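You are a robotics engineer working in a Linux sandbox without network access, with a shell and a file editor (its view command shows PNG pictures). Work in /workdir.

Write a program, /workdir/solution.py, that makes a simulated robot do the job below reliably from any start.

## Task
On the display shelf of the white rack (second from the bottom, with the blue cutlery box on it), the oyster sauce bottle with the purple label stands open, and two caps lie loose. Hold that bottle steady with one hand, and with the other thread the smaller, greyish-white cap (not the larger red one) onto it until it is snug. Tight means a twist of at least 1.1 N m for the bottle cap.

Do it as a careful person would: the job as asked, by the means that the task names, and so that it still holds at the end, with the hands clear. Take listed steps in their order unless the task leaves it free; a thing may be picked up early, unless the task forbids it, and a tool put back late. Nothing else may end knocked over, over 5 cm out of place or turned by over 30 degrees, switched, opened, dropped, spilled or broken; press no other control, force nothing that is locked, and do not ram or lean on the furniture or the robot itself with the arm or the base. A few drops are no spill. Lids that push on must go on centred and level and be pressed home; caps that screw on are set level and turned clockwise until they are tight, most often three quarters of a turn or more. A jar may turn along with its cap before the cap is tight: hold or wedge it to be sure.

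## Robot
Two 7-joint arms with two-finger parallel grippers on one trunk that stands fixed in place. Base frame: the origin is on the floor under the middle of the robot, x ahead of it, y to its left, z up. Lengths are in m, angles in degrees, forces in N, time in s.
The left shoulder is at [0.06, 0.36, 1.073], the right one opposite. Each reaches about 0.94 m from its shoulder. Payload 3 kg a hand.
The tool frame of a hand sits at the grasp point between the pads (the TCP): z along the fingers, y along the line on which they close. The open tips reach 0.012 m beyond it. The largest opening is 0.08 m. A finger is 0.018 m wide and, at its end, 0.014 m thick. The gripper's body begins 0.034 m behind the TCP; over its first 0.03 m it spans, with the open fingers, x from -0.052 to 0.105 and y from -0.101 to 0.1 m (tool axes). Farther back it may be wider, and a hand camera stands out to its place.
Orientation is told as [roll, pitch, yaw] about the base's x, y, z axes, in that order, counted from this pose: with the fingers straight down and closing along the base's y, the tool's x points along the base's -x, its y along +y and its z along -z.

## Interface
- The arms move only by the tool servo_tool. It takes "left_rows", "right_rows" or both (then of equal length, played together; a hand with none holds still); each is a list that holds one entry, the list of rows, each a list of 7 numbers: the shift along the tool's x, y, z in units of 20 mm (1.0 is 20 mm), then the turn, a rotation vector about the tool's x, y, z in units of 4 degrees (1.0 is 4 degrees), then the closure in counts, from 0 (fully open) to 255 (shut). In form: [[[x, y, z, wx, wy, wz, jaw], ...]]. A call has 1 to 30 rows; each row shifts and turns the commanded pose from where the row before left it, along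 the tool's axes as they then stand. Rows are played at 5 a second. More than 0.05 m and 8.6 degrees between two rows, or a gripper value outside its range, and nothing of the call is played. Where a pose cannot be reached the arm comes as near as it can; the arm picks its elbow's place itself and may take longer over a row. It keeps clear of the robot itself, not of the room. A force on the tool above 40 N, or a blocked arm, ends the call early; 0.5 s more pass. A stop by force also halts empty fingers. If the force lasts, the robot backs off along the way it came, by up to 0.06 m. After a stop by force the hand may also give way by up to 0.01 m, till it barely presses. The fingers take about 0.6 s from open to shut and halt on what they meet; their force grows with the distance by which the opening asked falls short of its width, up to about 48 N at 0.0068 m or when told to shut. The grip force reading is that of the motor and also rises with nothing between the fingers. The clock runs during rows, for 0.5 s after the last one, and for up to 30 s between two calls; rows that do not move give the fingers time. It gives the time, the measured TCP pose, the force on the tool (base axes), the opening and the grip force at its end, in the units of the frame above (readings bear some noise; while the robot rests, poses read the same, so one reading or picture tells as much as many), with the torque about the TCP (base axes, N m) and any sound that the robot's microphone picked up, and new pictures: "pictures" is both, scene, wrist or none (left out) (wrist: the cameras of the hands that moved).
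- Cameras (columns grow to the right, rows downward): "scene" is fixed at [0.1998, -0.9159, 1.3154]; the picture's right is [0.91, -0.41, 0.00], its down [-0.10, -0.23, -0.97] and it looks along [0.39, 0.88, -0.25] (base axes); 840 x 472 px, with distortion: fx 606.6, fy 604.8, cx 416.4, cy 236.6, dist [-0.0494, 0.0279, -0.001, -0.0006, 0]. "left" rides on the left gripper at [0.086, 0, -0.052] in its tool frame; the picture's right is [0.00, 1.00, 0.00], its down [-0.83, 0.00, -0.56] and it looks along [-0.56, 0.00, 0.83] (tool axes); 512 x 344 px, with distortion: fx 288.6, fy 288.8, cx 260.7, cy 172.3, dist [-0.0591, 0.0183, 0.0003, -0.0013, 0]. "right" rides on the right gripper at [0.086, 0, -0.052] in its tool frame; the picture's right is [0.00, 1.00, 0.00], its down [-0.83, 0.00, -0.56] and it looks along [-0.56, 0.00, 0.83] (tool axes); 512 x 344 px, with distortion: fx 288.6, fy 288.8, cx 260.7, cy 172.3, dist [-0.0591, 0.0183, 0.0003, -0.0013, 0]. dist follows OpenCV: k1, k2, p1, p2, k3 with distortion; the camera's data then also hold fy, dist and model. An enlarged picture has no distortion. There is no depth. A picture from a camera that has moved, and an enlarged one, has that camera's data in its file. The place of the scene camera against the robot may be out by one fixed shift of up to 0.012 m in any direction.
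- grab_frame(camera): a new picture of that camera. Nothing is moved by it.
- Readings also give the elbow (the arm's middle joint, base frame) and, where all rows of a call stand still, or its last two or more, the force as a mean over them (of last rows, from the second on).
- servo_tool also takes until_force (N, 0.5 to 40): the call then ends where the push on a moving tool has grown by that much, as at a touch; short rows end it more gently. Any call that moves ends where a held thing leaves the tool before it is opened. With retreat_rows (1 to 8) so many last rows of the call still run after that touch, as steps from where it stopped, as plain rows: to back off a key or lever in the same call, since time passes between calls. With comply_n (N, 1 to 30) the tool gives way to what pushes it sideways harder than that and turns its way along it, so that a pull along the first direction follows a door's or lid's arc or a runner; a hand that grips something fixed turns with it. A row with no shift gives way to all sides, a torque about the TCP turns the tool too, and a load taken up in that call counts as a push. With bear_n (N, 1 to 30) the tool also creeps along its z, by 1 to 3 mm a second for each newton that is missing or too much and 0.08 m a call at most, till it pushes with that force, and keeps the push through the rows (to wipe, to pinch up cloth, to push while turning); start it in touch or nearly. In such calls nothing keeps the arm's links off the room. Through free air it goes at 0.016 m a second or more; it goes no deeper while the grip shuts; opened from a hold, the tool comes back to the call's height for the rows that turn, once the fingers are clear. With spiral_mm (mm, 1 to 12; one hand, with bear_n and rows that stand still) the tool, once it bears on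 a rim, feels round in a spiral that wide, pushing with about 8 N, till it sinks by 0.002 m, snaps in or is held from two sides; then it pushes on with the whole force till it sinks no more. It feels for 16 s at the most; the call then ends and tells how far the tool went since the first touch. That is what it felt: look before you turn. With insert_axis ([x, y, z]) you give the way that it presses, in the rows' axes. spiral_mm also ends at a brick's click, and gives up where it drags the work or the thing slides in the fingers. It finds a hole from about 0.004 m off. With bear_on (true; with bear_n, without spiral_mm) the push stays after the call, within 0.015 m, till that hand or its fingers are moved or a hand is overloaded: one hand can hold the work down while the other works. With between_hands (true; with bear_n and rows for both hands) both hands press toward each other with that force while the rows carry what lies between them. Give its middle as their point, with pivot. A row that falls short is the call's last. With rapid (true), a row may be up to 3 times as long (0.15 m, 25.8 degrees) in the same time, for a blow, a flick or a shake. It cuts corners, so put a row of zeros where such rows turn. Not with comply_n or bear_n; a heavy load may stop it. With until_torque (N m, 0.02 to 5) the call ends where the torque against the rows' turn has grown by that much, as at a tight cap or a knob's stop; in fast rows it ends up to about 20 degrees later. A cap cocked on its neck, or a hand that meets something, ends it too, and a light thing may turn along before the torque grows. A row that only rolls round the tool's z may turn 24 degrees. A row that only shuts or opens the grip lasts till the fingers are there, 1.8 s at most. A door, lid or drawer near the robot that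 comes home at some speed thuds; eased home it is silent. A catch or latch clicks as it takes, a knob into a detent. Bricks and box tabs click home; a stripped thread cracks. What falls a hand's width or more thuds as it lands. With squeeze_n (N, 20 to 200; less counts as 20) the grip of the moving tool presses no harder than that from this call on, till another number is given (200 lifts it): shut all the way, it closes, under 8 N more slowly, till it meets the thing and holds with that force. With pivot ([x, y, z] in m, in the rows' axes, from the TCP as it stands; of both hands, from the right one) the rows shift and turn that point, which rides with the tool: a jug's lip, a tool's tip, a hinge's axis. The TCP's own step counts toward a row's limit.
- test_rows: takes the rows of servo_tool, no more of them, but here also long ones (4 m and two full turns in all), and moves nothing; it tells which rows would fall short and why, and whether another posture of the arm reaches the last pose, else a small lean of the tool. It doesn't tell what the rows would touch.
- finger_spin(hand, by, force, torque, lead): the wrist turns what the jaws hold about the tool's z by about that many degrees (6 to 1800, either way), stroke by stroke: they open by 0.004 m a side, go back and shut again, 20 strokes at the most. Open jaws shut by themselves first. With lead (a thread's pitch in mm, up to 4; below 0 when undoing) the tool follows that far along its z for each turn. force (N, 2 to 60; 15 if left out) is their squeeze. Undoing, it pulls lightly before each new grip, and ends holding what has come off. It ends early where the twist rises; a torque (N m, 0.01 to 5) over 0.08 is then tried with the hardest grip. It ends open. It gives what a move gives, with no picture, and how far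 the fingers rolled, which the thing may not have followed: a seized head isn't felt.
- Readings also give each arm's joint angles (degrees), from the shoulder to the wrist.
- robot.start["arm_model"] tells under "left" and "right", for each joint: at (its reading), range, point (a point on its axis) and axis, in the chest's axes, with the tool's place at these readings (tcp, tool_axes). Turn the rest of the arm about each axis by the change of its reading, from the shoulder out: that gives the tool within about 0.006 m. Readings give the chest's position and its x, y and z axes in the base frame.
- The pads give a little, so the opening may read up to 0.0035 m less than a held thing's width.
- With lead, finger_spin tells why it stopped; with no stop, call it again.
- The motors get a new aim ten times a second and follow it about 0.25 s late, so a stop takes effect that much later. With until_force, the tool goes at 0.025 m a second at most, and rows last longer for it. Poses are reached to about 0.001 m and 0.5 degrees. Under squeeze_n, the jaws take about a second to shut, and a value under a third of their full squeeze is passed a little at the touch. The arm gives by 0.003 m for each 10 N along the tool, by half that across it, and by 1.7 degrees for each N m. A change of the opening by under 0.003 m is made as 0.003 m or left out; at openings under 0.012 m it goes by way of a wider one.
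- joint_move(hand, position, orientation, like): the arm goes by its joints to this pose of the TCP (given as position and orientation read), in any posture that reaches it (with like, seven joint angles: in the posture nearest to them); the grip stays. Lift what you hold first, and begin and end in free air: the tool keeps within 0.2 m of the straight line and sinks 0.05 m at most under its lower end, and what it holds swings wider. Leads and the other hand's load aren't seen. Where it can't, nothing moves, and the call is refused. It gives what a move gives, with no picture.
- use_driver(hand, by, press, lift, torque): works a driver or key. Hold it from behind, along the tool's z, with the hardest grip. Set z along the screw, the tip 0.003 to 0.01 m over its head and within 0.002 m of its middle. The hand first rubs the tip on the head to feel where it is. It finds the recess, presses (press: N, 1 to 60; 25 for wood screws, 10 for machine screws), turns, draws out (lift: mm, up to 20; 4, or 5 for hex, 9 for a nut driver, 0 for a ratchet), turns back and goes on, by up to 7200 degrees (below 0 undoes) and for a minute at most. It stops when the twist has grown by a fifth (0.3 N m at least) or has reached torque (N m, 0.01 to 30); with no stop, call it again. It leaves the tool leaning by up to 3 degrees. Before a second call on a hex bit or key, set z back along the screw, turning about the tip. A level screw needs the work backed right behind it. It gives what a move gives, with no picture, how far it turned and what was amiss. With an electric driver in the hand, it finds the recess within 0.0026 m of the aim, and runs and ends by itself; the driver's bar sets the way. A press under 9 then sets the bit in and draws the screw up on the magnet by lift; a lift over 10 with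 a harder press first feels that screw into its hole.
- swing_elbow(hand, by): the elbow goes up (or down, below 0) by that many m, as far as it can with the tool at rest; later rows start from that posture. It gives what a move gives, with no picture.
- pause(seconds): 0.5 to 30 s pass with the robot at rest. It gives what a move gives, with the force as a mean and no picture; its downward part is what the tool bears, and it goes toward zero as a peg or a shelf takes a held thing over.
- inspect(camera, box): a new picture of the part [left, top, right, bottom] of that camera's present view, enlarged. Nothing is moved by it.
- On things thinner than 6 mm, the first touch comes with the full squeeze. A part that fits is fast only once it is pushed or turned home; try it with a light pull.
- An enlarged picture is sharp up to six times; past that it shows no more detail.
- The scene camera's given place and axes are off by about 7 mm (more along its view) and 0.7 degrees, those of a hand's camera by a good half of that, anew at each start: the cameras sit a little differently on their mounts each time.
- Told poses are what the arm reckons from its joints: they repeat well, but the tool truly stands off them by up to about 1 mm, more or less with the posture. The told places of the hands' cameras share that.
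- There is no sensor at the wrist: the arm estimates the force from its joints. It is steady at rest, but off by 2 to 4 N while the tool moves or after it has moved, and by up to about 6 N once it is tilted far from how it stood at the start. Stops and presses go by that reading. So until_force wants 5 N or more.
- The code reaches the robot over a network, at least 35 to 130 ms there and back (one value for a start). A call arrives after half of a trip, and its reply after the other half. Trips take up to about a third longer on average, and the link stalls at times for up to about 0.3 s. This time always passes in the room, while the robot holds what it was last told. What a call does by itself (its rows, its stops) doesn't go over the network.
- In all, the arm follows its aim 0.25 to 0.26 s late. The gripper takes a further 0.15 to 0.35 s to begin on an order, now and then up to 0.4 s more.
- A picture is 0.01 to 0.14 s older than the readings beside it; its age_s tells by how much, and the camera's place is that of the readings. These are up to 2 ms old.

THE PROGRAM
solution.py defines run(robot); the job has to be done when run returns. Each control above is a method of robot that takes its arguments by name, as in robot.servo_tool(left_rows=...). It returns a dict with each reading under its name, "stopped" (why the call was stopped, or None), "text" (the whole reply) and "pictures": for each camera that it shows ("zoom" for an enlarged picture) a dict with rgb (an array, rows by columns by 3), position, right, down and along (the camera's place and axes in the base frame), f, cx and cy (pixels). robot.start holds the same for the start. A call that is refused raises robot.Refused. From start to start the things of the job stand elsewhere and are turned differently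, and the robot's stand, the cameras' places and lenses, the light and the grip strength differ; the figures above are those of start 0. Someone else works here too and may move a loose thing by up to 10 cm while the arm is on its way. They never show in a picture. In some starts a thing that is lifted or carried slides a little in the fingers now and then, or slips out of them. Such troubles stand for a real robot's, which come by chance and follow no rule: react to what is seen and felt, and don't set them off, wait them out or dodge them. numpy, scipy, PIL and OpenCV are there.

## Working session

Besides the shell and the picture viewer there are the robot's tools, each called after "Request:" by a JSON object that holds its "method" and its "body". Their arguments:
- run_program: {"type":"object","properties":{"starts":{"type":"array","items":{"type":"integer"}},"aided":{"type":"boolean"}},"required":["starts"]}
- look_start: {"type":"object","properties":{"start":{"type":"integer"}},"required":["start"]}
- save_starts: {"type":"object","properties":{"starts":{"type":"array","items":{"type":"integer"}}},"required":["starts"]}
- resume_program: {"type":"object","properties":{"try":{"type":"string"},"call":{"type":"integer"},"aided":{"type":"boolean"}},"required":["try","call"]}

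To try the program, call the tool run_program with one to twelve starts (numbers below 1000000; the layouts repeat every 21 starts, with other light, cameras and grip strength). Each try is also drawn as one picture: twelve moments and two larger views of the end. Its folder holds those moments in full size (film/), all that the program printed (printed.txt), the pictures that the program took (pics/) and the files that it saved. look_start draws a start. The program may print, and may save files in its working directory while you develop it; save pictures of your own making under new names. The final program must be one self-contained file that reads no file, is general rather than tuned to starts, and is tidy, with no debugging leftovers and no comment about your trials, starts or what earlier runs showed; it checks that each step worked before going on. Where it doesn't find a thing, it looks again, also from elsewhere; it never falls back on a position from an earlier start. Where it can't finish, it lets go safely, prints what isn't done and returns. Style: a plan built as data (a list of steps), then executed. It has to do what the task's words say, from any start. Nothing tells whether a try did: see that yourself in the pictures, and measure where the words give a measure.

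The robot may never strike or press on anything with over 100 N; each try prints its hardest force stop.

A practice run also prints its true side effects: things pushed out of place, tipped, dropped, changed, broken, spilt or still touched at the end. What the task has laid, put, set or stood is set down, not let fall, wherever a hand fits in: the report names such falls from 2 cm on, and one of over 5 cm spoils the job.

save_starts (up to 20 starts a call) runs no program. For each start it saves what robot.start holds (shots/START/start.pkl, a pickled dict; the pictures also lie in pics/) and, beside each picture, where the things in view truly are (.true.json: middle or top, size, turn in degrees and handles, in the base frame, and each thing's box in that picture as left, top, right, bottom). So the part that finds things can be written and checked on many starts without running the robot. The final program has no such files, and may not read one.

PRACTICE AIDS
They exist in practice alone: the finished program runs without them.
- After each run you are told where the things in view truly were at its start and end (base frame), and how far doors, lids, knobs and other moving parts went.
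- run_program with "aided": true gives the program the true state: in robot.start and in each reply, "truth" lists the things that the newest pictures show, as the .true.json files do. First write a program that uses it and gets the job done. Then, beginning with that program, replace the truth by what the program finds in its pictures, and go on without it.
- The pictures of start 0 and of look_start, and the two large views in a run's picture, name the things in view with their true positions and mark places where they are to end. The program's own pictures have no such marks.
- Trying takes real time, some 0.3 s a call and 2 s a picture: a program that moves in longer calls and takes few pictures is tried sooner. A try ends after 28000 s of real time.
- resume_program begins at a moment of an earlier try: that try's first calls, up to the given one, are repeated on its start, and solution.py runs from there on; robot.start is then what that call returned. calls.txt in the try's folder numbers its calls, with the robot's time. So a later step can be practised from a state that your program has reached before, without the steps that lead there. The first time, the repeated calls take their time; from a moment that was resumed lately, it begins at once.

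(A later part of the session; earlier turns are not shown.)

Request:
{"method": "resume_program", "body": {"try": "034_start133", "call": 60, "aided": true}}

```text
start 133: the program ran to its end; ended at 87 s after 1 calls; force stops 0; side effects: oyster is still touched; picture: runs/038_start133/film.png
truly, at the start (base frame, m): oyster sauce bottle middle [0.784, -0.048, 0.89], turned -159.0 degrees; light soy sauce bottle middle [0.785, 0.096, 1.357], turned -77.0 degrees; magnetic price tag middle [0.697, -0.018, 1.215], turned -90.0 degrees; magnetic price tag middle [0.697, -0.304, 1.215], turned -90.0 degrees; dark soy sauce bottle middle [0.788, -0.015, 1.357], turned -89.0 degrees; light soy sauce bottle middle [0.896, 0.103, 1.357], turned -93.0 degrees; bottle cap middle [0.785, 0.096, 1.47], turned -77.0 degrees; magnetic price tag middle [0.697, -0.49, 1.215], turned -90.0 degrees; dark soy sauce bottle middle [0.895, -0.021, 1.357], turned -92.0 degrees; oyster sauce bottle middle [0.786, -0.258, 1.326], turned -100.0 degrees; bottle cap middle [0.788, -0.015, 1.47], turned -89.0 degrees; oyster sauce bottle middle [0.783, -0.371, 1.326], turned -89.0 degrees; bottle cap middle [0.896, 0.103, 1.47], turned -93.0 degrees; rice vinegar bottle middle [0.784, -0.14, 1.357], turned -77.0 degrees; magnetic price tag middle [0.697, -0.608, 1.215], turned -90.0 degrees; sugar jar middle [0.789, -0.491, 1.283], turned -88.0 degrees
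truly, at the end (base frame, m): oyster sauce bottle middle [0.748, -0.044, 0.891], turned -161.0 degrees; bottle cap middle [0.82, -0.12, 0.807], turned -90.0 degrees; magnetic price tag middle [0.697, -0.018, 1.215], turned -90.0 degrees; magnetic price tag middle [0.697, -0.136, 1.215], turned -90.0 degrees; display cutlery box lid middle [0.886, 0.126, 0.868], turned to -0.0 degrees (shut 0.0, open 110.0); magnetic price tag middle [0.697, 0.1, 1.215], turned -90.0 degrees; cutlery box middle [0.886, 0.126, 0.831], turned -85.0 degrees; dark soy sauce bottle middle [0.788, -0.015, 1.357], turned -89.0 degrees; magnetic price tag middle [0.697, -0.304, 1.215], turned -90.0 degrees; bottle cap middle [0.989, -0.236, 0.831], turned 150.0 degrees; rice vinegar bottle middle [0.784, -0.14, 1.357], turned -77.0 degrees; light soy sauce bottle middle [0.785, 0.096, 1.357], turned -77.0 degrees; dark soy sauce bottle middle [0.895, -0.021, 1.357], turned -92.0 degrees; oyster sauce bottle middle [0.786, -0.258, 1.326], turned -100.0 degrees; rice vinegar bottle middle [0.892, -0.139, 1.357], turned -87.0 degrees; light soy sauce bottle middle [0.933, -0.334, 0.831], turned 150.0 degrees
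truly, parts that move: display cutlery box lid turns from 0 (shut) to 110 (open) degrees: -0 at the start, -0 to -0 on the way, -0 at the end
[([0.748, -0.044, 0.891], -161.0, 0)] [[0.7354, -0.0425, 0.9874], [-1.6, 80.0, 171.7], 0.0306, [2.6, -3.1, 3.2], 48.9]
[([0.748, -0.044, 0.891], -161.0, 0)]
```

```bash
free -m; cat /sys/fs/cgroup/memory.max /sys/fs/cgroup/memory.peak /sys/fs/cgroup/memory.events 2>/dev/null; cat /sys/fs/cgroup/memory/memory.limit_in_bytes /sys/fs/cgroup/memory/memory.max_usage_in_bytes /sys/fs/cgroup/memory/memory.oom_control 2>/dev/null; dmesg 2>/dev/null | tail -5; nproc; df -h /workdir /tmp | cat; du -sh /workdir/runs /tmp 2>/dev/null; cd /workdir; ls -la --time-style=full-iso runs/034_start131 runs/034_start130 | cut -c23-
```

```text
               total        used        free      shared  buff/cache   available
Mem:            3984         344        3654          13         207        3640
Swap:              0           0           0
9223372036854771712
4011917312
oom_kill_disable 0
under_oom 0
oom_kill 0
2
Filesystem      Size  Used Avail Use% Mounted on
/dev/vda        252G  2.6G   79G   4% /
/dev/vda        252G  2.6G   79G   4% /
1.1G	/workdir/runs
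3.0M	/tmp


ent    4096 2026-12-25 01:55:12.450345864 +0000 .
ent    4096 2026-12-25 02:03:38.606367213 +0000 ..
ent    6026 1970-01-01 00:00:00.000000000 +0000 calls.txt
ent    4096 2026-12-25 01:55:12.422345863 +0000 film
ent 1143807 1970-01-01 00:00:00.000000000 +0000 film.png
ent    4096 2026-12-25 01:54:59.158973492 +0000 pics
ent      87 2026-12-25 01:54:59.946345336 +0000 printed.txt
ent   88638 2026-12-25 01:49:02.839896183 +0000 solution.py



ent    4096 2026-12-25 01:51:33.626336634 +0000 .
ent    4096 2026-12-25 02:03:38.606367213 +0000 ..
ent    1675 1970-01-01 00:00:00.000000000 +0000 calls.txt
ent    4096 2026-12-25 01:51:32.830336601 +0000 film
ent 1163172 1970-01-01 00:00:00.000000000 +0000 film.png
ent    4096 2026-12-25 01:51:01.362091967 +0000 pics
ent       0 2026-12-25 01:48:47.542329629 +0000 printed.txt
ent   88638 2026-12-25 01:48:47.260121760 +0000 solution.py
```

```bash
cd /workdir && ls && wc -l src/*.py && cat dev/mk.sh && cat src/e_job.py
```

```text
dev
pics
runs
shots
solution.py
src
start0
  236 src/a_geom.py
  490 src/b_plan.py
  344 src/c_see.py
   84 src/d_move.py
  566 src/e_job.py
 1720 total
#!/bin/bash
# usage: mk.sh [dev files...]
cd /workdir; cat src/[a-e]_*.py > solution.py; for f in "$@"; do cat dev/$f >> solution.py; done; python3 -c "import ast;ast.parse(open('/workdir/solution.py').read())"


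# ---------------------------------------------------------------- the steps of the job
HIGH, LOW = (1.2, 72), (0.93, 45)      # height and dip of a hand that looks into the bay
STATIONS = [(hand, side * across, level) for hand, side in (("left", 1), ("right", -1))
            for across, level in ((0.08, HIGH), (0.25, HIGH), (0.42, HIGH), (0.44, LOW), (0.12, LOW), (0.33, LOW))]
GAPS = {"neck": (0.027, 0.036), "body": (0.046, 0.057), "cap": (0.033, 0.042)}
SLID = 0.00055                         # the pads give this much more once the neck has slid half off them
WRIST_SWEEP = (-185.0, 95.0)           # the part of the last joint's range that is used for turning
# Heights of the TCP over the mouth: at which the cap is moved about, and at least when it lands on the rim.
CLEAR_OF_RIM, ON_RIM = 0.025, 0.011
ENTERED = 0.006                        # a cap that sinks this far past the rim is over the neck
# Offsets at which the cap is tried on the mouth. The fingers centre it along y, so they reach farther along x.
HOPS = sorted(([x + 0.00065 * (y != 0), y] for x, y in zip(*grid(0.0013 * np.arange(-4, 5), [0, 0.0011, -0.0011]))),
              key=lambda hop: np.hypot(hop[0], 1.5 * hop[1]))
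HOP_ROUNDS = [[HOPS[0], [0.0045, 0], [-0.0045, 0]]] + [HOPS[:1] + HOPS[k:k + 4] for k in range(1, len(HOPS), 4)]
TIGHT, WELL_TIGHT, AMPLY_TIGHT = 1.1, 1.2, 1.4   # N m
CAPPED_GRIP = 0.004                    # the capped bottle is taken this much higher than the open one


def angle_between(a, b):
    return np.degrees(np.arctan2(np.linalg.norm(np.cross(a, b)), a @ b))


def swing_onto(a, b):
    """The shortest rotation that turns the direction a into b."""
    return from_rotvec(np.cross(a, b) / np.sinc(angle_between(a, b) / 180))


class Job:
    """What is known about the room and the work so far, and the steps that do the work."""

    def __init__(self, robot):
        self.hands = Hands(robot)
        self.arms = {hand: Arm(hand, robot.start) for hand in OTHER}
        pictures = robot.start["pictures"]
        self.shifts = {hand: mount_shift(pictures[hand], self.hands.pose(hand)) for hand in OTHER}
        self.views = [View(pictures[hand], self.shifts[hand]) for hand in OTHER]
        self.scene = View(pictures["scene"], fingers=False)
        self.rack = self.planner = self.team = self.worker = self.holder = None
        self.foot = self.cap = None            # where the bottle and the cap were found on the shelf
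        self.bottle_is = self.cap_is = "on the shelf"
        self.in_holder = None                  # the bottle's mouth and axis in the holder's tool frame
        self.cap_way = None
        self.way_back = []                     # poses by which the worker came to where it is
        self.surveys = 0

    # ------------------------------------------------------------ moving and looking
    def look(self, hand):
        return View(self.hands.call("grab_frame", camera=hand)["pictures"][hand], self.shifts[hand])

    def holds(self, hand, part):
        return GAPS[part][0] < self.hands.gap(hand) < GAPS[part][1]

    def mouth(self):
        """The held bottle's mouth and axis."""
        place, axes = self.hands.pose(self.holder)
        return place + axes @ self.in_holder[0], axes @ self.in_holder[1]

    def note_mouth(self, mouth, up):
        place, axes = self.hands.pose(self.holder)
        self.in_holder = (mouth - place) @ axes, up @ axes

    def body(self, hand):
        return self.planner.body(hand, self.hands.posture(hand))

    def obstacles(self, hand):
        """The other arm, and the bottle if that arm holds it."""
        if self.bottle_is == "in the holder":
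            return joined(self.body(OTHER[hand]), bottle_balls(self.mouth()[0] - BOTTLE_HEIGHT * UP))
        return self.body(OTHER[hand])

    def path(self, hand, q, avoid=None):
        return self.planner.route(hand, self.hands.posture(hand), q, avoid or self.obstacles(hand))

    def travel(self, hand, goals):
        """Goes by the joints to the first of these postures that has a route; gives its number.

        Wherever the arm strays from the route, that is planned anew.
        """
        for number, goal in enumerate(goals):
            for _ in range(5):
                path = self.path(hand, goal)
                if path is None:
                    break
                if self.hands.jump(self.arms[hand], path):
                    return number
        raise Trouble(f"the {hand} arm has no clear way")

    def steer(self, hand, poses):
        """Swings the elbow to where the arm goes best along these poses; gives that way's score."""
        poses = [self.hands.pose(hand)] + poses
        rise, score = self.planner.elbow_swing(hand, self.hands.posture(hand), poses, self.body(OTHER[hand]))
        if rise:
            self.hands.call("swing_elbow", hand=hand, by=float(rise))
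        return score

    def glide(self, hand, poses, step=0.02, slack=0.006):
        """Moves the tool through poses in straight legs and makes sure that it got to the last."""
        for legs in (poses, poses[-1:]):
            stopped = self.hands.move(hand, legs, step)
            if stopped:
                raise Trouble(stopped)
            if np.linalg.norm(self.hands.pose(hand)[0] - poses[-1][0]) < slack:
                return
        raise Trouble(f"the {hand} hand fell short of its aim")

    def begin(self, poses, step=0.02):
        """Moves the worker to the first pose of this way, keeping note of the way back."""
        if self.steer(self.worker, poses) < -0.1:
            raise Trouble(f"the way of the {self.worker} arm is not clear")
        self.way_back.insert(0, self.hands.pose(self.worker))
        self.glide(self.worker, poses[:1], step)

    def advance(self, poses, step=0.02):
        for number in range(len(poses)):
            self.begin(poses[number:], step)

    def withdraw(self):
        """Takes the worker back the way it came."""
        while self.way_back:
            self.steer(self.worker, self.way_back)
            self.glide(self.worker, self.way_back[:1], slack=0.015)
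            del self.way_back[0]

    def stand_off(self, hand):
        """Draws an open hand straight back from the bottle."""
        self.glide(hand, [backed(self.hands.pose(hand), STAND_OFF)], slack=0.03)

    def take_stock(self):
        """After a setback, notes what is no longer between the fingers; tells whether the work can go on."""
        if self.worker and not (self.holds(self.worker, "neck") or self.holds(self.worker, "cap")):
            self.hands.open(self.worker)
            if self.cap_is == "in the worker":
                self.cap_is = "on the shelf"
            if self.bottle_is == "in the worker":
                q, pose = self.hands.posture(self.worker), self.hands.pose(self.worker)
                self.bottle_is = "on the shelf" if self.rack.local(pose[0])[0] > 0 else "lost"
                self.way_back = self.planner.retreat(self.worker, q, pose, self.team.carry.poses[3:]).poses
        if self.bottle_is == "in the holder" and not self.holds(self.holder, "body"):
            self.bottle_is = "lost"
        return self.bottle_is != "lost"

    def tour(self, hands):
        """Pictures of the bay from stations before it; each new tour stands a little elsewhere."""
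        aside = (0, 0.07, -0.07)[self.surveys % 3]
        self.surveys += 1
        views = []
        for hand, across, (height, dip) in sorted(STATIONS, key=lambda station: station[0] != self.worker):
            hand = hand if hand in hands else OTHER[hand]
            spot = self.rack.axes @ [self.rack.origin @ self.rack.axes[:, 0] - 0.1, across + aside, height]
            path = self.planner.station(hand, self.hands.posture(hand), spot, dip, self.obstacles(hand))
            if path:
                self.hands.jump(self.arms[hand], path)
                if np.linalg.norm(self.hands.pose(hand)[0] - self.arms[hand].tool(path[-1])[0]) < 0.02:
                    views.append(self.look(hand))
                    views[-1].hide(*self.obstacles(hand))
        if len(views) < 2:
            raise Trouble("there is no room to look at the shelf")
        return views

    def wrist_room(self, way):
        """How far the worker's wrist can still roll: clockwise for way 1, back for way -1."""
        mirror = self.arms[self.worker].mirror
        return mirror * (WRIST_SWEEP[int(way * mirror > 0)] - self.hands.posture(self.worker)[6])

    def roll_into_line(self):
        """How far the worker has to roll clockwise to close along the holder's fingers."""
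        return (bearing(self.hands.pose(self.worker)[1][:, 1]) - bearing(self.hands.pose(self.holder)[1][:, 2])) % 180

    # ------------------------------------------------------------ finding
    def find_rack(self):
        yaw = find_yaw(self.views)
        front = find_front(self.views + [self.scene], yaw)
        if front is None:
            for hand in OTHER:
                place, axes = self.hands.pose(hand)
                self.glide(hand, [(place - 0.04 * X, axes @ turn(2, -25 * self.arms[hand].mirror))])
                self.views.append(self.look(hand))
            raise Trouble("the rack's front was not seen")
        self.rack = Rack(yaw, front, 5.0)
        self.planner = Planner(self.arms, self.rack)

    def back_off(self):
        """Draws each hand straight away from the rack till it has room to move freely."""
        for hand in OTHER:
            q, (place, axes) = self.hands.posture(hand), self.hands.pose(hand)
            way = [(place - by * self.rack.axes[:, 0], axes) for by in np.arange(0, 0.13, 0.02)]
            trail, _ = self.arms[hand].follow(q, way)
            best = np.minimum(self.planner.score(hand, trail[1:], self.obstacles(hand)), 1.3).argmax()
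            if best:
                self.glide(hand, [way[best]])

    def survey(self):
        self.stand_back()
        views = self.tour(OTHER)
        yaw = find_yaw(views)
        front = find_front(views, yaw)
        left = None if front is None else find_left_post(views + [self.scene], yaw, front)
        if left is None:
            raise Trouble("the rack's posts were not seen")
        rack = Rack(yaw, front, left)
        self.foot, self.cap = find_bottle(views, rack), find_cap(views, rack)
        if self.foot is None or self.cap is None:
            raise Trouble(f"the {'bottle' if self.foot is None else 'grey cap'} was not seen on the shelf")
        rack.fill(find_clutter(views, rack, self.foot), self.cap)
        self.rack, self.planner = rack, Planner(self.arms, rack)

    # ------------------------------------------------------------ the bottle
    def take_places(self):
        team = None
        for enough in np.arange(0.56, 0.3, -0.02):
            team = self.planner.teamwork(self.foot, self.cap, team)
            if team and team.score > enough:
                break
        if team is None:
            raise Trouble("no way was found to bring the bottle out")
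        self.team, self.worker, self.holder = team, team.worker, team.holder
        goals = {self.holder: team.hold.trail[-1], self.worker: team.carry.entry.trail[-1]}
        holder_first = (self.path(self.holder, goals[self.holder])
                        and self.path(self.worker, goals[self.worker], self.planner.body(self.holder, goals[self.holder])))
        for hand in goals if holder_first else reversed(goals):
            self.travel(hand, [goals[hand]])

    def reach_bottle(self):
        """Goes up to the bottle's neck in short stages, looking each time whether it still stands there."""
        poses, foot = self.team.carry.poses, None
        way_in = self.team.carry.entry.poses[::-1] + [backed(poses[0], 0.05)]
        self.steer(self.worker, way_in + poses)
        for stage in sweep(way_in, 0.06, 20):
            self.advance([stage])
            distance = np.linalg.norm(stage[0] - poses[0][0])
            seen = find_bottle([self.look(self.worker)], self.rack) if distance < 0.3 else None
            if seen is not None and np.linalg.norm(seen - self.foot) > 0.018 + 0.06 * distance:
                raise Trouble("the bottle is no longer where it was")
            if seen is not None and distance < 0.15:
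                foot = seen
        if foot is None:
            raise Trouble("the bottle was not seen from near by")
        self.shift_carry(foot)
        self.advance([backed(poses[0], 0.04), poses[0]], 0.01)

    def shift_carry(self, foot):
        """Shifts the bottle's way to begin at this foot, for as many of its legs as the arm's reach allows."""
        poses, q = self.team.carry.poses, self.hands.posture(self.worker)
        for count in range(len(poses) - 1, 1, -1):
            shifted = [(place + foot - self.foot, axes) for place, axes in poses[:count]] + poses[count:]
            if self.planner.run(self.worker, q, [self.hands.pose(self.worker)] + shifted)[1] > LEAST:
                break
        poses[:], self.foot = shifted, foot

    def lift_bottle(self, lifted):
        """Takes the standing bottle by its neck and lifts it to this pose; gives the gap of the new grip."""
        self.hands.shut(self.worker)
        if not self.holds(self.worker, "neck"):
            self.hands.release(self.worker)
            raise Trouble("the fingers did not find the bottle's neck")
        if self.bottle_is == "on the shelf":
            self.bottle_is, self.way_back = "in the worker", []
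        gap = self.hands.gap(self.worker)
        self.glide(self.worker, [lifted], 0.005)
        return gap

    def set_bottle_down(self, gap=FULL_GAP):
        self.hands.move(self.worker, [raised(self.hands.pose(self.worker), -LIFT - 0.012)], 0.002, until_force=8)
        self.hands.release(self.worker, gap)

    def bring_bottle(self):
        """Carries the bottle to the bench. If it slides while over the shelf, it is stood down and taken anew."""
        poses = self.team.carry.poses
        gap = self.lift_bottle(poses[1])
        for number, here in enumerate(poses[1:-1], 1):
            for _ in range(4):
                if gap - self.hands.gap(self.worker) > SLID and self.rack.local(here[0])[0] > 2 * BOTTLE_RADIUS:
                    self.set_bottle_down(0.06)
                    self.glide(self.worker, [raised(here, -LIFT)], 0.005)
                    gap = self.lift_bottle(here)
            self.begin(poses[number + 1:])
        if not self.holds(self.worker, "neck"):
            raise Trouble("the bottle slipped from the fingers")

    def hand_over(self):
        grip, wait = self.team.hold.poses
        self.steer(self.holder, [grip])
        stopped = self.hands.move(self.holder, [grip], 0.01)
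        if not stopped:
            self.hands.shut(self.holder)
        if not self.holds(self.holder, "body"):
            self.hands.release(self.holder)
            self.glide(self.holder, [wait], slack=0.03)
            raise Trouble(stopped or "the holding hand did not get the bottle")
        self.note_mouth(self.team.bench + BOTTLE_HEIGHT * UP, UP)
        self.hands.release(self.worker)
        self.bottle_is, self.way_back = "in the holder", [backed(self.hands.pose(self.worker), STAND_OFF)]

    def hover(self, height):
        """Brings the upright worker over the held bottle."""
        mouth = self.team.bench + BOTTLE_HEIGHT * UP
        place, axes = self.hands.pose(self.worker)
        if axes[2, 2] > -0.98 or np.linalg.norm(place - mouth) > 0.13:
            self.withdraw()
            screws = self.planner.screwing(self.worker, self.team.bench, self.body(self.holder))
            self.travel(self.worker, [screw.q for screw in screws])
        place, axes = self.hands.pose(self.worker)
        axes = swing_onto(axes[:, 2], -UP) @ axes
        self.glide(self.worker, [(place * [1, 1, 0] + (mouth + height) * UP, axes), (mouth + height * UP, axes)], 0.01)
        self.way_back = []

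    def true_up(self):
        """Measures the held bottle from four sides and has the holder stand it upright at the bench."""
        if self.bottle_is != "in the holder":
            return
        aim, height = self.team.bench + BOTTLE_HEIGHT * UP, HOVER
        for _ in range(4):
            self.hover(height)
            views = []
            for share in (None, 1 / 3, 1 / 2, 1):
                self.hands.roll(self.worker, self.wrist_room(1) if share is None else share * self.wrist_room(-1), rests=2)
                views.append(self.look(self.worker))
            place, axes = self.hands.pose(self.holder)
            seen = find_held_bottle(views, place + PAD_AHEAD * axes[:, 2], self.mouth()[0], self.cap_is == "on the bottle")
            if seen is None:
                height += 0.015
                continue
            self.note_mouth(*seen)
            mouth, up = seen
            if angle_between(up, UP) < 3 and np.linalg.norm(mouth - aim) < 0.005:
                return
            swing = swing_onto(up, UP)
            self.glide(self.holder, [(aim - swing @ (mouth - place), swing @ axes)], 0.005)
        raise Trouble("the bottle was not seen upright in the holding hand")

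    # ------------------------------------------------------------ the cap
    def lay_cap(self):
        """Lays the cap back where it was taken, if the worker holds it."""
        self.withdraw()
        if self.cap_is == "in the worker":
            self.travel(self.worker, [self.cap_way.trail[-1]])
            self.advance(self.cap_way.poses[-2:0:-1])
            self.set_cap_down(self.cap_way.poses[0])

    def set_cap_down(self, grip):
        self.advance([raised(grip, 0.015)], 0.01)
        self.hands.move(self.worker, [raised(grip, -0.001)], 0.002, until_force=6)
        self.hands.release(self.worker)
        self.cap_is, self.cap = "on the shelf", grip[0] * [1, 1, 0] + SHELF_Z * UP
        self.withdraw()

    def seek_cap(self):
        """Looks for the cap anew, unless its place is known."""
        self.lay_cap()
        if self.cap is None:
            self.cap = find_cap(self.tour([self.worker]), self.rack)
        if self.cap is None:
            raise Trouble("the grey cap was not seen on the shelf")

    def reach_cap(self):
        """Goes over the cap and looks at it; gives the pose in which to grip it."""
        cap, self.cap = self.cap, None
        ways = self.planner.any_cap_ways(self.worker, cap, self.obstacles(self.worker))
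        self.cap_way = way = ways[self.travel(self.worker, [way.trail[-1] for way in ways])]
        self.steer(self.worker, way.poses[-2::-1])
        self.advance(way.poses[-2:0:-1])
        seen = find_cap([self.look(self.worker)], self.rack, cap)
        if seen is None or np.linalg.norm(seen - cap) > 0.02:
            self.cap = seen
            raise Trouble("the cap is no longer where it was")
        return cap_pose(seen, way.poses[0][1])

    def pinch_cap(self):
        self.hands.shut(self.worker, 20)
        if not self.holds(self.worker, "cap"):
            self.hands.release(self.worker)
            raise Trouble("the fingers did not get the cap")

    def take_cap(self, may_shift=True):
        """Takes the cap after two grips at right angles, which bring it onto the tool's axis.

        Where there is no room for that, the cap is first shifted to a place nearer the shelf's edge.
        """
        grip = self.reach_cap()
        quarter, nearer = self.cap_way.quarter, None
        if may_shift and not quarter:
            nearer = self.planner.cap_move(self.worker, self.hands.posture(self.worker), grip, self.obstacles(self.worker))
        if nearer is None and grip[1][2, 2] > -0.999:
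            raise Trouble("the cap cannot be taken level")
        self.advance([raised(grip, 0.03), grip], 0.01)
        if quarter:
            self.hands.roll(self.worker, quarter)
            self.pinch_cap()
            self.hands.release(self.worker, 0.06)
            self.hands.roll(self.worker, -quarter)
        self.pinch_cap()
        self.cap_way.poses[0], self.cap_is = grip, "in the worker"
        if nearer is None:
            self.withdraw()
            return
        there = cap_pose(nearer, grip[1])
        self.glide(self.worker, [raised(grip, 0.02)], 0.01)
        self.way_back = [raised(there, 0.035)] + self.cap_way.poses[2:]
        self.glide(self.worker, [raised(there, 0.02)], 0.01)
        self.set_cap_down(there)
        self.take_cap(may_shift=False)

    def over_mouth(self, height, offset=(0, 0)):
        """The worker's pose on the bottle's axis, this high over the mouth."""
        mouth, up = self.mouth()
        axes = self.hands.pose(self.worker)[1]
        axes = swing_onto(axes[:, 2], -up) @ axes
        return mouth + height * up + axes[:, :2] @ offset, axes

    def touch_down(self, offset):
        """Lowers the cap till it bears on something; gives the TCP's height over the mouth."""
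        self.glide(self.worker, [self.over_mouth(CLEAR_OF_RIM, offset)], 0.01)
        self.hands.move(self.worker, [self.over_mouth(-0.004, offset)], 0.002, until_force=6)
        if not self.holds(self.worker, "cap"):
            raise Trouble("the cap slipped from the fingers")
        mouth, up = self.mouth()
        return (self.hands.pose(self.worker)[0] - mouth) @ up

    def set_cap(self):
        """Tries the cap round the middle of the mouth till it sinks well below where it lands on the rim.

        A miss may tilt the bottle in the holder's fingers, so it is measured anew after every few.
        """
        landings = [ON_RIM] * 2
        for offsets in HOP_ROUNDS:
            if not self.holds(self.worker, "cap"):
                raise Trouble("the cap slipped from the fingers")
            self.true_up()
            self.hands.roll(self.worker, self.roll_into_line())
            self.way_back = [self.over_mouth(HOVER)]
            for offset in offsets:
                landings.append(self.touch_down(offset))
                if landings[-1] < sorted(landings)[-2] - ENTERED:
                    self.cap_is, self.way_back = "on the bottle", []
                    return
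                self.glide(self.worker, [self.over_mouth(CLEAR_OF_RIM, offset)], 0.005)
        raise Trouble("the cap does not go over the neck")

    def twist(self):
        """The twist between the hands about the bottle's axis, as the arms read it."""
        return (self.hands.torque(self.worker) - self.hands.torque(self.holder)) @ self.mouth()[1] / 2

    def regrip(self, roll, squeeze):
        """Takes the cap on the bottle anew; gives the twist that is read while the fingers are open."""
        self.hands.release(self.worker, 0.05)
        self.hands.roll(self.worker, roll)
        self.glide(self.worker, [self.over_mouth(0)], 0.005)
        self.hands.roll(self.worker, 2, rests=2)
        idle = self.twist()
        self.hands.shut(self.worker, squeeze)
        if not self.holds(self.worker, "cap"):
            raise Trouble("the fingers did not get the cap on the bottle")
        return idle

    def run_down(self):
        """Turns the cap clockwise under a light push till it meets its seat."""
        for _ in range(6):
            if self.hands.roll(self.worker, self.wrist_room(1), 10, bear_n=5, until_torque=0.35):
                return
            self.regrip(self.wrist_room(-1), 20)
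        raise Trouble("the cap turns without end")

    def tighten(self):
        """Turns the cap in short strokes of the hardest grip, closing along the holder's fingers."""
        peaks = np.zeros(1)
        while len(peaks) < 15 and peaks.max() < AMPLY_TIGHT and (peaks > WELL_TIGHT).sum() < 2 and (peaks > 0.6).sum() < 6:
            rolls = self.roll_into_line() - 27 + np.arange(-360, 361, 180)
            fitting = rolls[(rolls > self.wrist_room(-1) - 5) & (rolls < self.wrist_room(1) - 50)]
            idle = self.regrip(min(fitting, key=abs), 200)
            twists = [0.0]
            while len(twists) < 14 and twists[-1] < AMPLY_TIGHT and self.holds(self.worker, "cap"):
                self.hands.roll(self.worker, 4, rests=2)
                twists.append(self.twist() - idle)
            peaks = np.append(peaks, max(twists))
        if peaks.max() < TIGHT:
            raise Trouble(f"the twist reached only {peaks.max():.2f} N m")
        print(f"The cap took a twist of {peaks.max():.2f} N m.")

    # ------------------------------------------------------------ putting things back
    def free_worker(self):
        """Lets go of the cap: on the bottle, or else back on the shelf."""
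        if self.cap_is == "on the bottle" and self.bottle_is == "in the holder":
            self.hands.release(self.worker)
        self.lay_cap()

    def take_back(self):
        if self.bottle_is != "in the holder":
            return
        capped = self.cap_is == "on the bottle"
        poses = [raised(pose, CAPPED_GRIP * capped) for pose in self.team.carry.poses]
        self.travel(self.worker, [self.team.carry.away[-1]])
        self.advance([backed(poses[-1], 0.05), poses[-1]], 0.01)
        self.hands.shut(self.worker)
        if not self.holds(self.worker, "cap" if capped else "neck"):
            self.hands.release(self.worker)
            raise Trouble("the working hand did not get the bottle back")
        self.hands.release(self.holder)
        self.bottle_is, self.way_back = "in the worker", poses[-2:0:-1]
        self.stand_off(self.holder)

    def stand_back(self):
        """Stands the bottle where it was taken, if the worker holds it, and draws that hand out of the rack."""
        self.withdraw()
        if self.bottle_is == "in the worker":
            self.set_bottle_down()
            self.bottle_is, self.way_back = "on the shelf", self.team.carry.entry.poses[1:]
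            self.stand_off(self.worker)
            self.views = [self.look(self.worker)]
            self.withdraw()

    def check_bottle(self):
        if self.team is None:
            return
        capped = self.cap_is == "on the bottle"
        seen = find_bottle(self.views, self.rack, capped)
        if seen is None:
            seen = find_bottle(self.tour(OTHER), self.rack, capped)
        if seen is None or np.linalg.norm(seen - self.foot) > 0.04:
            raise Trouble("the bottle was not seen standing there")


# Each step: what it does, how, and the step at which to go on if it fails.
WORK = [("find the rack", Job.find_rack, "find the rack"),
        ("draw the hands back from the rack", Job.back_off, None),
        ("find the bottle and the cap", Job.survey, "find the bottle and the cap"),
        ("bring the arms into place", Job.take_places, "find the bottle and the cap"),
        ("reach for the bottle", Job.reach_bottle, "find the bottle and the cap"),
        ("bring the bottle out", Job.bring_bottle, "find the bottle and the cap"),
        ("hold the bottle steady", Job.hand_over, "find the bottle and the cap"),
        ("find the cap", Job.seek_cap, "find the cap"),
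        ("pick up the cap", Job.take_cap, "find the cap"),
        ("set the cap on the bottle", Job.set_cap, "find the cap"),
        ("run the cap down its thread", Job.run_down, None),
        ("tighten the cap", Job.tighten, None)]
TIDYING = [("let go of the cap", Job.free_worker, "let go of the cap"),
           ("hold the bottle upright", Job.true_up, "take the bottle back"),
           ("take the bottle back", Job.take_back, "let go of the cap"),
           ("stand the bottle back", Job.stand_back, "stand the bottle back"),
           ("make sure that the bottle is in its place", Job.check_bottle, None)]
MOST_SETBACKS = 7


def execute(job, steps):
    """Does the steps in their order; gives the names of those that are not done."""
    names = [name for name, _, _ in steps]
    index = setbacks = 0
    while index < len(steps):
        name, action, again = steps[index]
        try:
            action(job)
            index += 1
        except Trouble as trouble:
            print(f"Could not {name}: {trouble}")
            setbacks += 1
            if not job.take_stock() or again is None or setbacks > MOST_SETBACKS:
                break
            index = names.index(again)
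    return names[index:]


def run(robot):
    job = Job(robot)
    undone = execute(job, WORK) + execute(job, TIDYING)
    print("Not done: " + "; ".join(undone) if undone else "The cap is tight and the bottle stands in its place.")
```

```bash
cd /workdir && cat src/d_move.py
```

```text
# ---------------------------------------------------------------- driving the robot
ROW_SHIFT, ROW_TURN, MOST_ROWS = 0.02, 4.0, 30


class Hands:
    """The robot's controls, with the newest readings and each gripper's present order."""

    def __init__(self, robot):
        self.robot = robot
        self.now = dict(robot.start)
        self.jaw = {"left": 0, "right": 0}

    def call(self, control, **arguments):
        try:
            reply = getattr(self.robot, control)(**arguments)
        except self.robot.Refused as refusal:
            raise Trouble(f"{control} was refused: {refusal}") from refusal
        self.now.update(reply)
        return reply

    def pose(self, hand):
        return np.array(self.now[hand + "_position"]), axes_of(self.now[hand + "_orientation"])

    def posture(self, hand):
        return np.array(self.now[hand + "_joint angles"])

    def gap(self, hand):
        return self.now[hand + "_finger_gap"]

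    def torque(self, hand):
        return np.array(self.now[hand + "_torque"])

    def play(self, hand, rows, **options):
        """Plays rows without their jaw values; tells why the tool was stopped, if it was."""
        rows = [[float(value) for value in row] + [self.jaw[hand]] for row in rows]
        for first in range(0, len(rows), MOST_ROWS):
            stopped = self.call("servo_tool", **{hand + "_rows": [rows[first:first + MOST_ROWS]]}, **options)["stopped"]
            if stopped:
                return stopped
        return None

    def move(self, hand, poses, step=0.02, **options):
        """Moves the tool through poses in straight legs."""
        trail = [self.pose(hand)]
        trail += sweep(trail + list(poses), step)
        return self.play(hand, [[*r0.T @ (p1 - p0) / ROW_SHIFT, *np.degrees(rotvec(r0.T @ r1)) / ROW_TURN]
                                for (p0, r0), (p1, r1) in zip(trail, trail[1:])], **options)

    def roll(self, hand, degrees, step=20.0, rests=0, **options):
        """Turns the tool about its own axis, clockwise as it looks."""
        count = int(abs(degrees) / step) + 1
        return self.play(hand, [[0] * 5 + [degrees / count / ROW_TURN]] * count + [[0] * 6] * rests, **options)

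    def open(self, hand, gap=FULL_GAP):
        self.jaw[hand] = int(round(255 * (1 - gap / FULL_GAP)))
        self.play(hand, np.zeros((4, 6)))

    def release(self, hand, gap=FULL_GAP):
        """Opens by degrees, so that what was held does not go along with a finger."""
        held = self.gap(hand)
        for width in (held - 0.0005, held + 0.0035, held + 0.0085, gap):
            self.open(hand, np.clip(width, 0, gap))

    def shut(self, hand, squeeze=200):
        self.jaw[hand] = 255
        self.play(hand, np.zeros((6, 6)), squeeze_n=squeeze)

    def jump(self, arm, path):
        """Goes by the joints along a path of postures, in short legs; tells whether the arm kept to it."""
        for start, end in zip(path, path[1:]):
            for like in np.linspace(start, end, int(np.abs(end - start).max() / 30) + 2)[1:]:
                place, axes = arm.tool(like)
                try:
                    stopped = self.call("joint_move", hand=arm.hand, position=place.tolist(),
                                        orientation=orientation_of(axes), like=like.tolist())["stopped"]
                except Trouble:
                    return False
                if stopped:
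                    raise Trouble(stopped)
                if np.linalg.norm(arm.balls(self.posture(arm.hand)) - arm.balls(like), axis=-1).max() > 0.05:
                    return False
        return True
```

```bash
cd /workdir && cat src/a_geom.py
```

```text
"""Screws the small grey cap onto the open oyster sauce bottle on the display shelf.

The shelf above leaves no room for an upright hand over the bottle. So one hand (the
worker) brings the bottle out by its neck and gives it to the other (the holder), which
holds it steady while the worker fetches the cap and screws it on. Then the worker takes
the bottle back and stands it where it stood.
"""
from types import SimpleNamespace

import cv2
import numpy as np
from scipy import ndimage, optimize
from scipy.spatial.transform import Rotation

# ---------------------------------------------------------------- sizes (m)
SHELF_Z = 0.800          # top of the display shelf
CEILING_Z = 1.186        # lower edge of the next shelf
BAY_WIDTH = 1.12         # between the front posts
BAY_DEPTH = 0.49
BOTTLE_RADIUS, BOTTLE_HEIGHT = 0.027, 0.181
NECK_GRIP = 0.170        # heights on the bottle at which the hands take it
BODY_GRIP = 0.060
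CAP_RADIUS, CAP_HEIGHT = 0.019, 0.014
PAD_AHEAD = 0.003        # the middle of the pads lies this far beyond the TCP
FULL_GAP = 0.08

X, Y, UP = np.eye(3)
OTHER = {"left": "right", "right": "left"}


class Trouble(Exception):
    """A step did not work and cannot be made good."""


# ---------------------------------------------------------------- poses
def turn(axis, degrees):
    """Rotation matrices about x, y or z (axis 0, 1 or 2) for an array of angles."""
    angle = np.radians(degrees)
    i, j = (axis + 1) % 3, (axis + 2) % 3
    out = np.zeros(np.shape(angle) + (3, 3))
    out[..., axis, axis] = 1
    out[..., i, i] = out[..., j, j] = np.cos(angle)
    out[..., j, i] = np.sin(angle)
    out[..., i, j] = -out[..., j, i]
    return out


def apply(rot, vec):
    return (rot @ np.asarray(vec, float)[..., None])[..., 0]


def transposed(rot):
    return np.swapaxes(rot, -1, -2)


def unit(vec):
    return vec / np.linalg.norm(vec, axis=-1, keepdims=True)


def wrap(degrees):
    return (degrees + 180) % 360 - 180


def rotvec(rot):
    return Rotation.from_matrix(rot.reshape(-1, 3, 3)).as_rotvec().reshape(rot.shape[:-1])


def from_rotvec(vec):
    return Rotation.from_rotvec(vec.reshape(-1, 3)).as_matrix().reshape(vec.shape + (3,))


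def heading_of(yaw):
    return turn(2, yaw)[..., 0]


def bearing(vec):
    return np.degrees(np.arctan2(vec[..., 1], vec[..., 0]))


def aimed(yaw, dip):
    """Tool axes with the fingers pointing along yaw and dip degrees down, camera on top."""
    return turn(2, yaw) @ turn(1, dip) @ np.array([[0.0, 0, 1], [0, -1, 0], [1, 0, 0]])


FINGERS_DOWN = np.diag([-1.0, 1, -1])


def axes_of(orientation):
    roll, pitch, yaw = orientation
    return turn(2, yaw) @ turn(1, pitch) @ turn(0, roll) @ FINGERS_DOWN


def orientation_of(axes):
    rot = axes @ FINGERS_DOWN
    yaw = bearing(rot[:, 0]) if np.hypot(rot[0, 0], rot[1, 0]) > 1e-6 else 0.0
    rest = turn(2, -yaw) @ rot
    roll, pitch = np.degrees([np.arctan2(-rest[1, 2], rest[1, 1]), np.arctan2(-rest[2, 0], rest[0, 0])])
    return [float(roll), float(pitch), float(yaw)]


def sweep(poses, step=0.02, swing=5.0):
    """Poses (place, axes) in small steps along straight legs; the first pose is left out."""
    out = []
    for (p0, r0), (p1, r1) in zip(poses, poses[1:]):
        spin = rotvec(transposed(r0) @ r1)
        size = max(np.linalg.norm(p1 - p0, axis=-1).max() / step,
                   np.degrees(np.linalg.norm(spin, axis=-1).max()) / swing)
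        count = max(1, int(np.ceil(size)))
        out += [(p0 + (p1 - p0) * t, r0 @ from_rotvec(spin * t)) for t in np.arange(1, count + 1) / count]
    return out


# ---------------------------------------------------------------- the arms
UPPER_ARM = np.array([0.0825, 0, 0.316])
FOREARM = np.array([-0.0825, 0, 0.384])
WRIST_OFFSET, HAND_LENGTH = 0.088, 0.207
STRAIGHT_ELBOW = np.degrees(np.arctan(0.0825 / 0.316) + np.arctan(0.0825 / 0.384))
LEVERS = np.array([1, 1, 1, 0.3, 0.3, 0.3])      # weighs the tool's turns against its shifts
SHUNNED = np.array([17.2] * 6 + [0])             # how far the servo tries to keep each joint from its stops

# Balls that cover the right arm, as link, x, y, z, radius. The left arm is its mirror image.
BALLS = np.array(
    [(1, 0, 0, 0, .07), (1, 0, .07, 0, .062), (1, 0, 0, .08, .062), (1, 0, 0, .16, .06),
     (2, -.0825, 0, -.09, .06), (2, -.04, .03, -.04, .06), (2, 0, .06, 0, .06),
     (3, 0, 0, 0, .058), (3, 0, -.06, 0, .06), (3, -.065, -.025, .04, .06), (3, -.0825, 0, .1, .06),
     (4, 0, 0, -.22, .06), (4, 0, .04, -.17, .05), (4, 0, .075, -.12, .038), (4, 0, .085, -.07, .042),
     (4, 0, .08, 0, .054), (4, 0, .03, 0, .054),
     (5, 0, 0, 0, .056), (5, -.045, 0, -.01, .05), (5, -.088, 0, -.04, .052), (5, -.088, 0, .02, .048),
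     (6, 0, 0, -.135, .048), (6, 0, -.066, -.125, .028), (6, 0, .065, -.115, .022),
     (6, .098, 0, -.069, .026), (6, .06, 0, -.09, .014), (6, -.036, 0, -.056, .021)]
    + [(6, 0, y, z, .026) for y in np.linspace(-.079, .079, 6) for z in (-.058, -.08)]
    + [(6, 0, y, z, .012) for z in (-.018, 0) for y in (-.05, .05)])
BALL_LINK, BALL_RADIUS = BALLS[:, 0].astype(int), BALLS[:, 4]
HAND_SLACK = np.where(BALL_LINK == 6, 0.008, 0.0)   # the hand's way is known better than the arm's
FRAME_SLACK = np.append(HAND_SLACK[:-2], [0.026] * 2)   # the fingertips come down to the shelf


class Arm:
    """Kinematics of one arm. Postures are arrays of seven joint readings in degrees."""

    def __init__(self, hand, start):
        model = start["arm_model"][hand]
        self.hand = hand
        self.mirror = 1 if hand == "right" else -1
        self.shoulder = np.array(start["chest position"]) + model["point"][0]
        self.low, self.high = np.array(model["range"]).T

    def links(self, q):
        """Origins and axes of the seven links; the last is the tool."""
        q = np.asarray(q, float)
        rots = []
        for k in range(7):
            joint = turn(1, q[..., k]) if k % 2 else turn(2, self.mirror * q[..., k])
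            rots.append(rots[-1] @ joint if rots else joint)
        elbow = self.shoulder + rots[2] @ UPPER_ARM
        wrist = elbow + rots[3] @ FOREARM
        tcp = wrist - WRIST_OFFSET * rots[5][..., 0] + HAND_LENGTH * rots[6][..., 2]
        shoulder = np.broadcast_to(self.shoulder, elbow.shape)
        return np.stack([shoulder, shoulder, elbow, elbow, wrist, wrist, tcp], -2), np.stack(rots, -3)

    def tool(self, q):
        origins, rots = self.links(q)
        return origins[..., 6, :], rots[..., 6, :, :]

    def balls(self, q):
        origins, rots = self.links(q)
        return origins[..., BALL_LINK, :] + apply(rots[..., BALL_LINK, :, :], BALLS[:, 1:4] * [1, self.mirror, 1])

    def postures(self, places, axes, spacing=10.0):
        """All postures for these tool poses, and for each the number of its pose."""
        last = np.arange(self.low[6] + 4, self.high[6], spacing)
        which = np.repeat(np.arange(len(places)), len(last))
        q7 = np.tile(last, len(places))
        r6 = axes[which] @ turn(2, -self.mirror * q7)
        wrist = places[which] - HAND_LENGTH * r6[..., 2] + WRIST_OFFSET * r6[..., 0]
        back = apply(transposed(r6), self.shoulder - wrist)
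        a, b = np.linalg.norm(UPPER_ARM), np.linalg.norm(FOREARM)
        found = []
        with np.errstate(invalid="ignore"):
            q4 = STRAIGHT_ELBOW + np.degrees(np.arccos(((back ** 2).sum(-1) - a * a - b * b) / (2 * a * b)))
            seen = -(turn(1, -q4) @ UPPER_ARM + FOREARM)
            spread = np.arccos(seen[:, 2] / np.hypot(back[:, 0], back[:, 2]))
            for wrist_side in (1, -1):
                q6 = wrap(np.degrees(np.arctan2(-back[:, 0], back[:, 2]) + wrist_side * spread) - 90) + 90
                q5 = wrap(np.where(seen[:, 0] < 0, 180, 0) - bearing(apply(turn(1, q6), back)))
                r3 = r6 @ turn(1, -q6) @ turn(2, -q5) @ turn(1, -q4)
                for side in (1, -1):
                    q1 = bearing(side * r3[:, :, 2])
                    q2 = side * np.degrees(np.arccos(r3[:, 2, 2]))
                    q3 = bearing(side * r3[:, 2, :] * [-1, 1, 1])
                    m = self.mirror
                    found.append(np.stack([m * q1, q2, m * q3, q4, m * q5, q6, q7], -1))
        q, which = np.concatenate(found), np.tile(which, 4)
        good = ((q > self.low) & (q < self.high)).all(-1)
        return q[good], which[good]

    def rates(self, q):
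        """The tool's pose, and how it shifts and turns with each joint."""
        origins, rots = self.links(q)
        tcp = origins[..., 6, :]
        pins = np.stack([rots[..., k, :, 1] if k % 2 else self.mirror * rots[..., k, :, 2] for k in range(7)], -2)
        levers = tcp[..., None, :] - origins[..., [0, 0, 0, 3, 4, 4, 6], :]
        return tcp, rots[..., 6, :, :], np.concatenate([np.cross(pins, levers), pins], -1)

    def self_motion(self, q):
        """The change of the joints, of length one, that leaves the tool at rest."""
        return np.linalg.svd(self.rates(q)[2])[0][..., -1]

    def follow(self, q, poses):
        """The postures that the servo goes through along these poses, and how sure that is (1 is sure).

        The servo moves the joints as little as it can, but swings the elbow to keep them off their stops.
        Near a singular posture it may take either of two branches.
        """
        q = np.array(q, float)
        trail, sure = [q], 9.0
        for place, axes in poses:
            q = np.clip(q, self.low + SHUNNED, self.high - SHUNNED)
            for _ in range(3):
                tcp, now, rates = self.rates(q)
                error = np.concatenate([place - tcp, rotvec(axes @ transposed(now))], -1)
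                square = transposed(rates) @ rates + 1e-5 * np.eye(6)
                q = q + np.clip(np.degrees(rates @ np.linalg.solve(square, error[..., None]))[..., 0], -30, 30)
            weakest = np.sqrt(np.linalg.eigvalsh(square * LEVERS * LEVERS[:, None])[..., 0])
            sure = np.minimum(sure, np.where(np.linalg.norm(error, axis=-1) < 0.002, weakest / 0.02 - 1, -1))
            trail.append(q)
        return np.stack(trail, -2), sure

    def leeway(self, q):
        """By how many degrees postures are clear of where the arm swings its elbow of itself."""
        return (np.minimum(q - self.low, self.high - q) - SHUNNED).min(-1)

    def ease(self, q):
        """How far postures are from joint stops and full stretch: 1 is ample, 0 is at the limit."""
        stops = np.minimum(q - self.low, self.high - q).min(-1)
        return np.minimum((stops - 3) / 12, (q[..., 3] - STRAIGHT_ELBOW) / 22)
```

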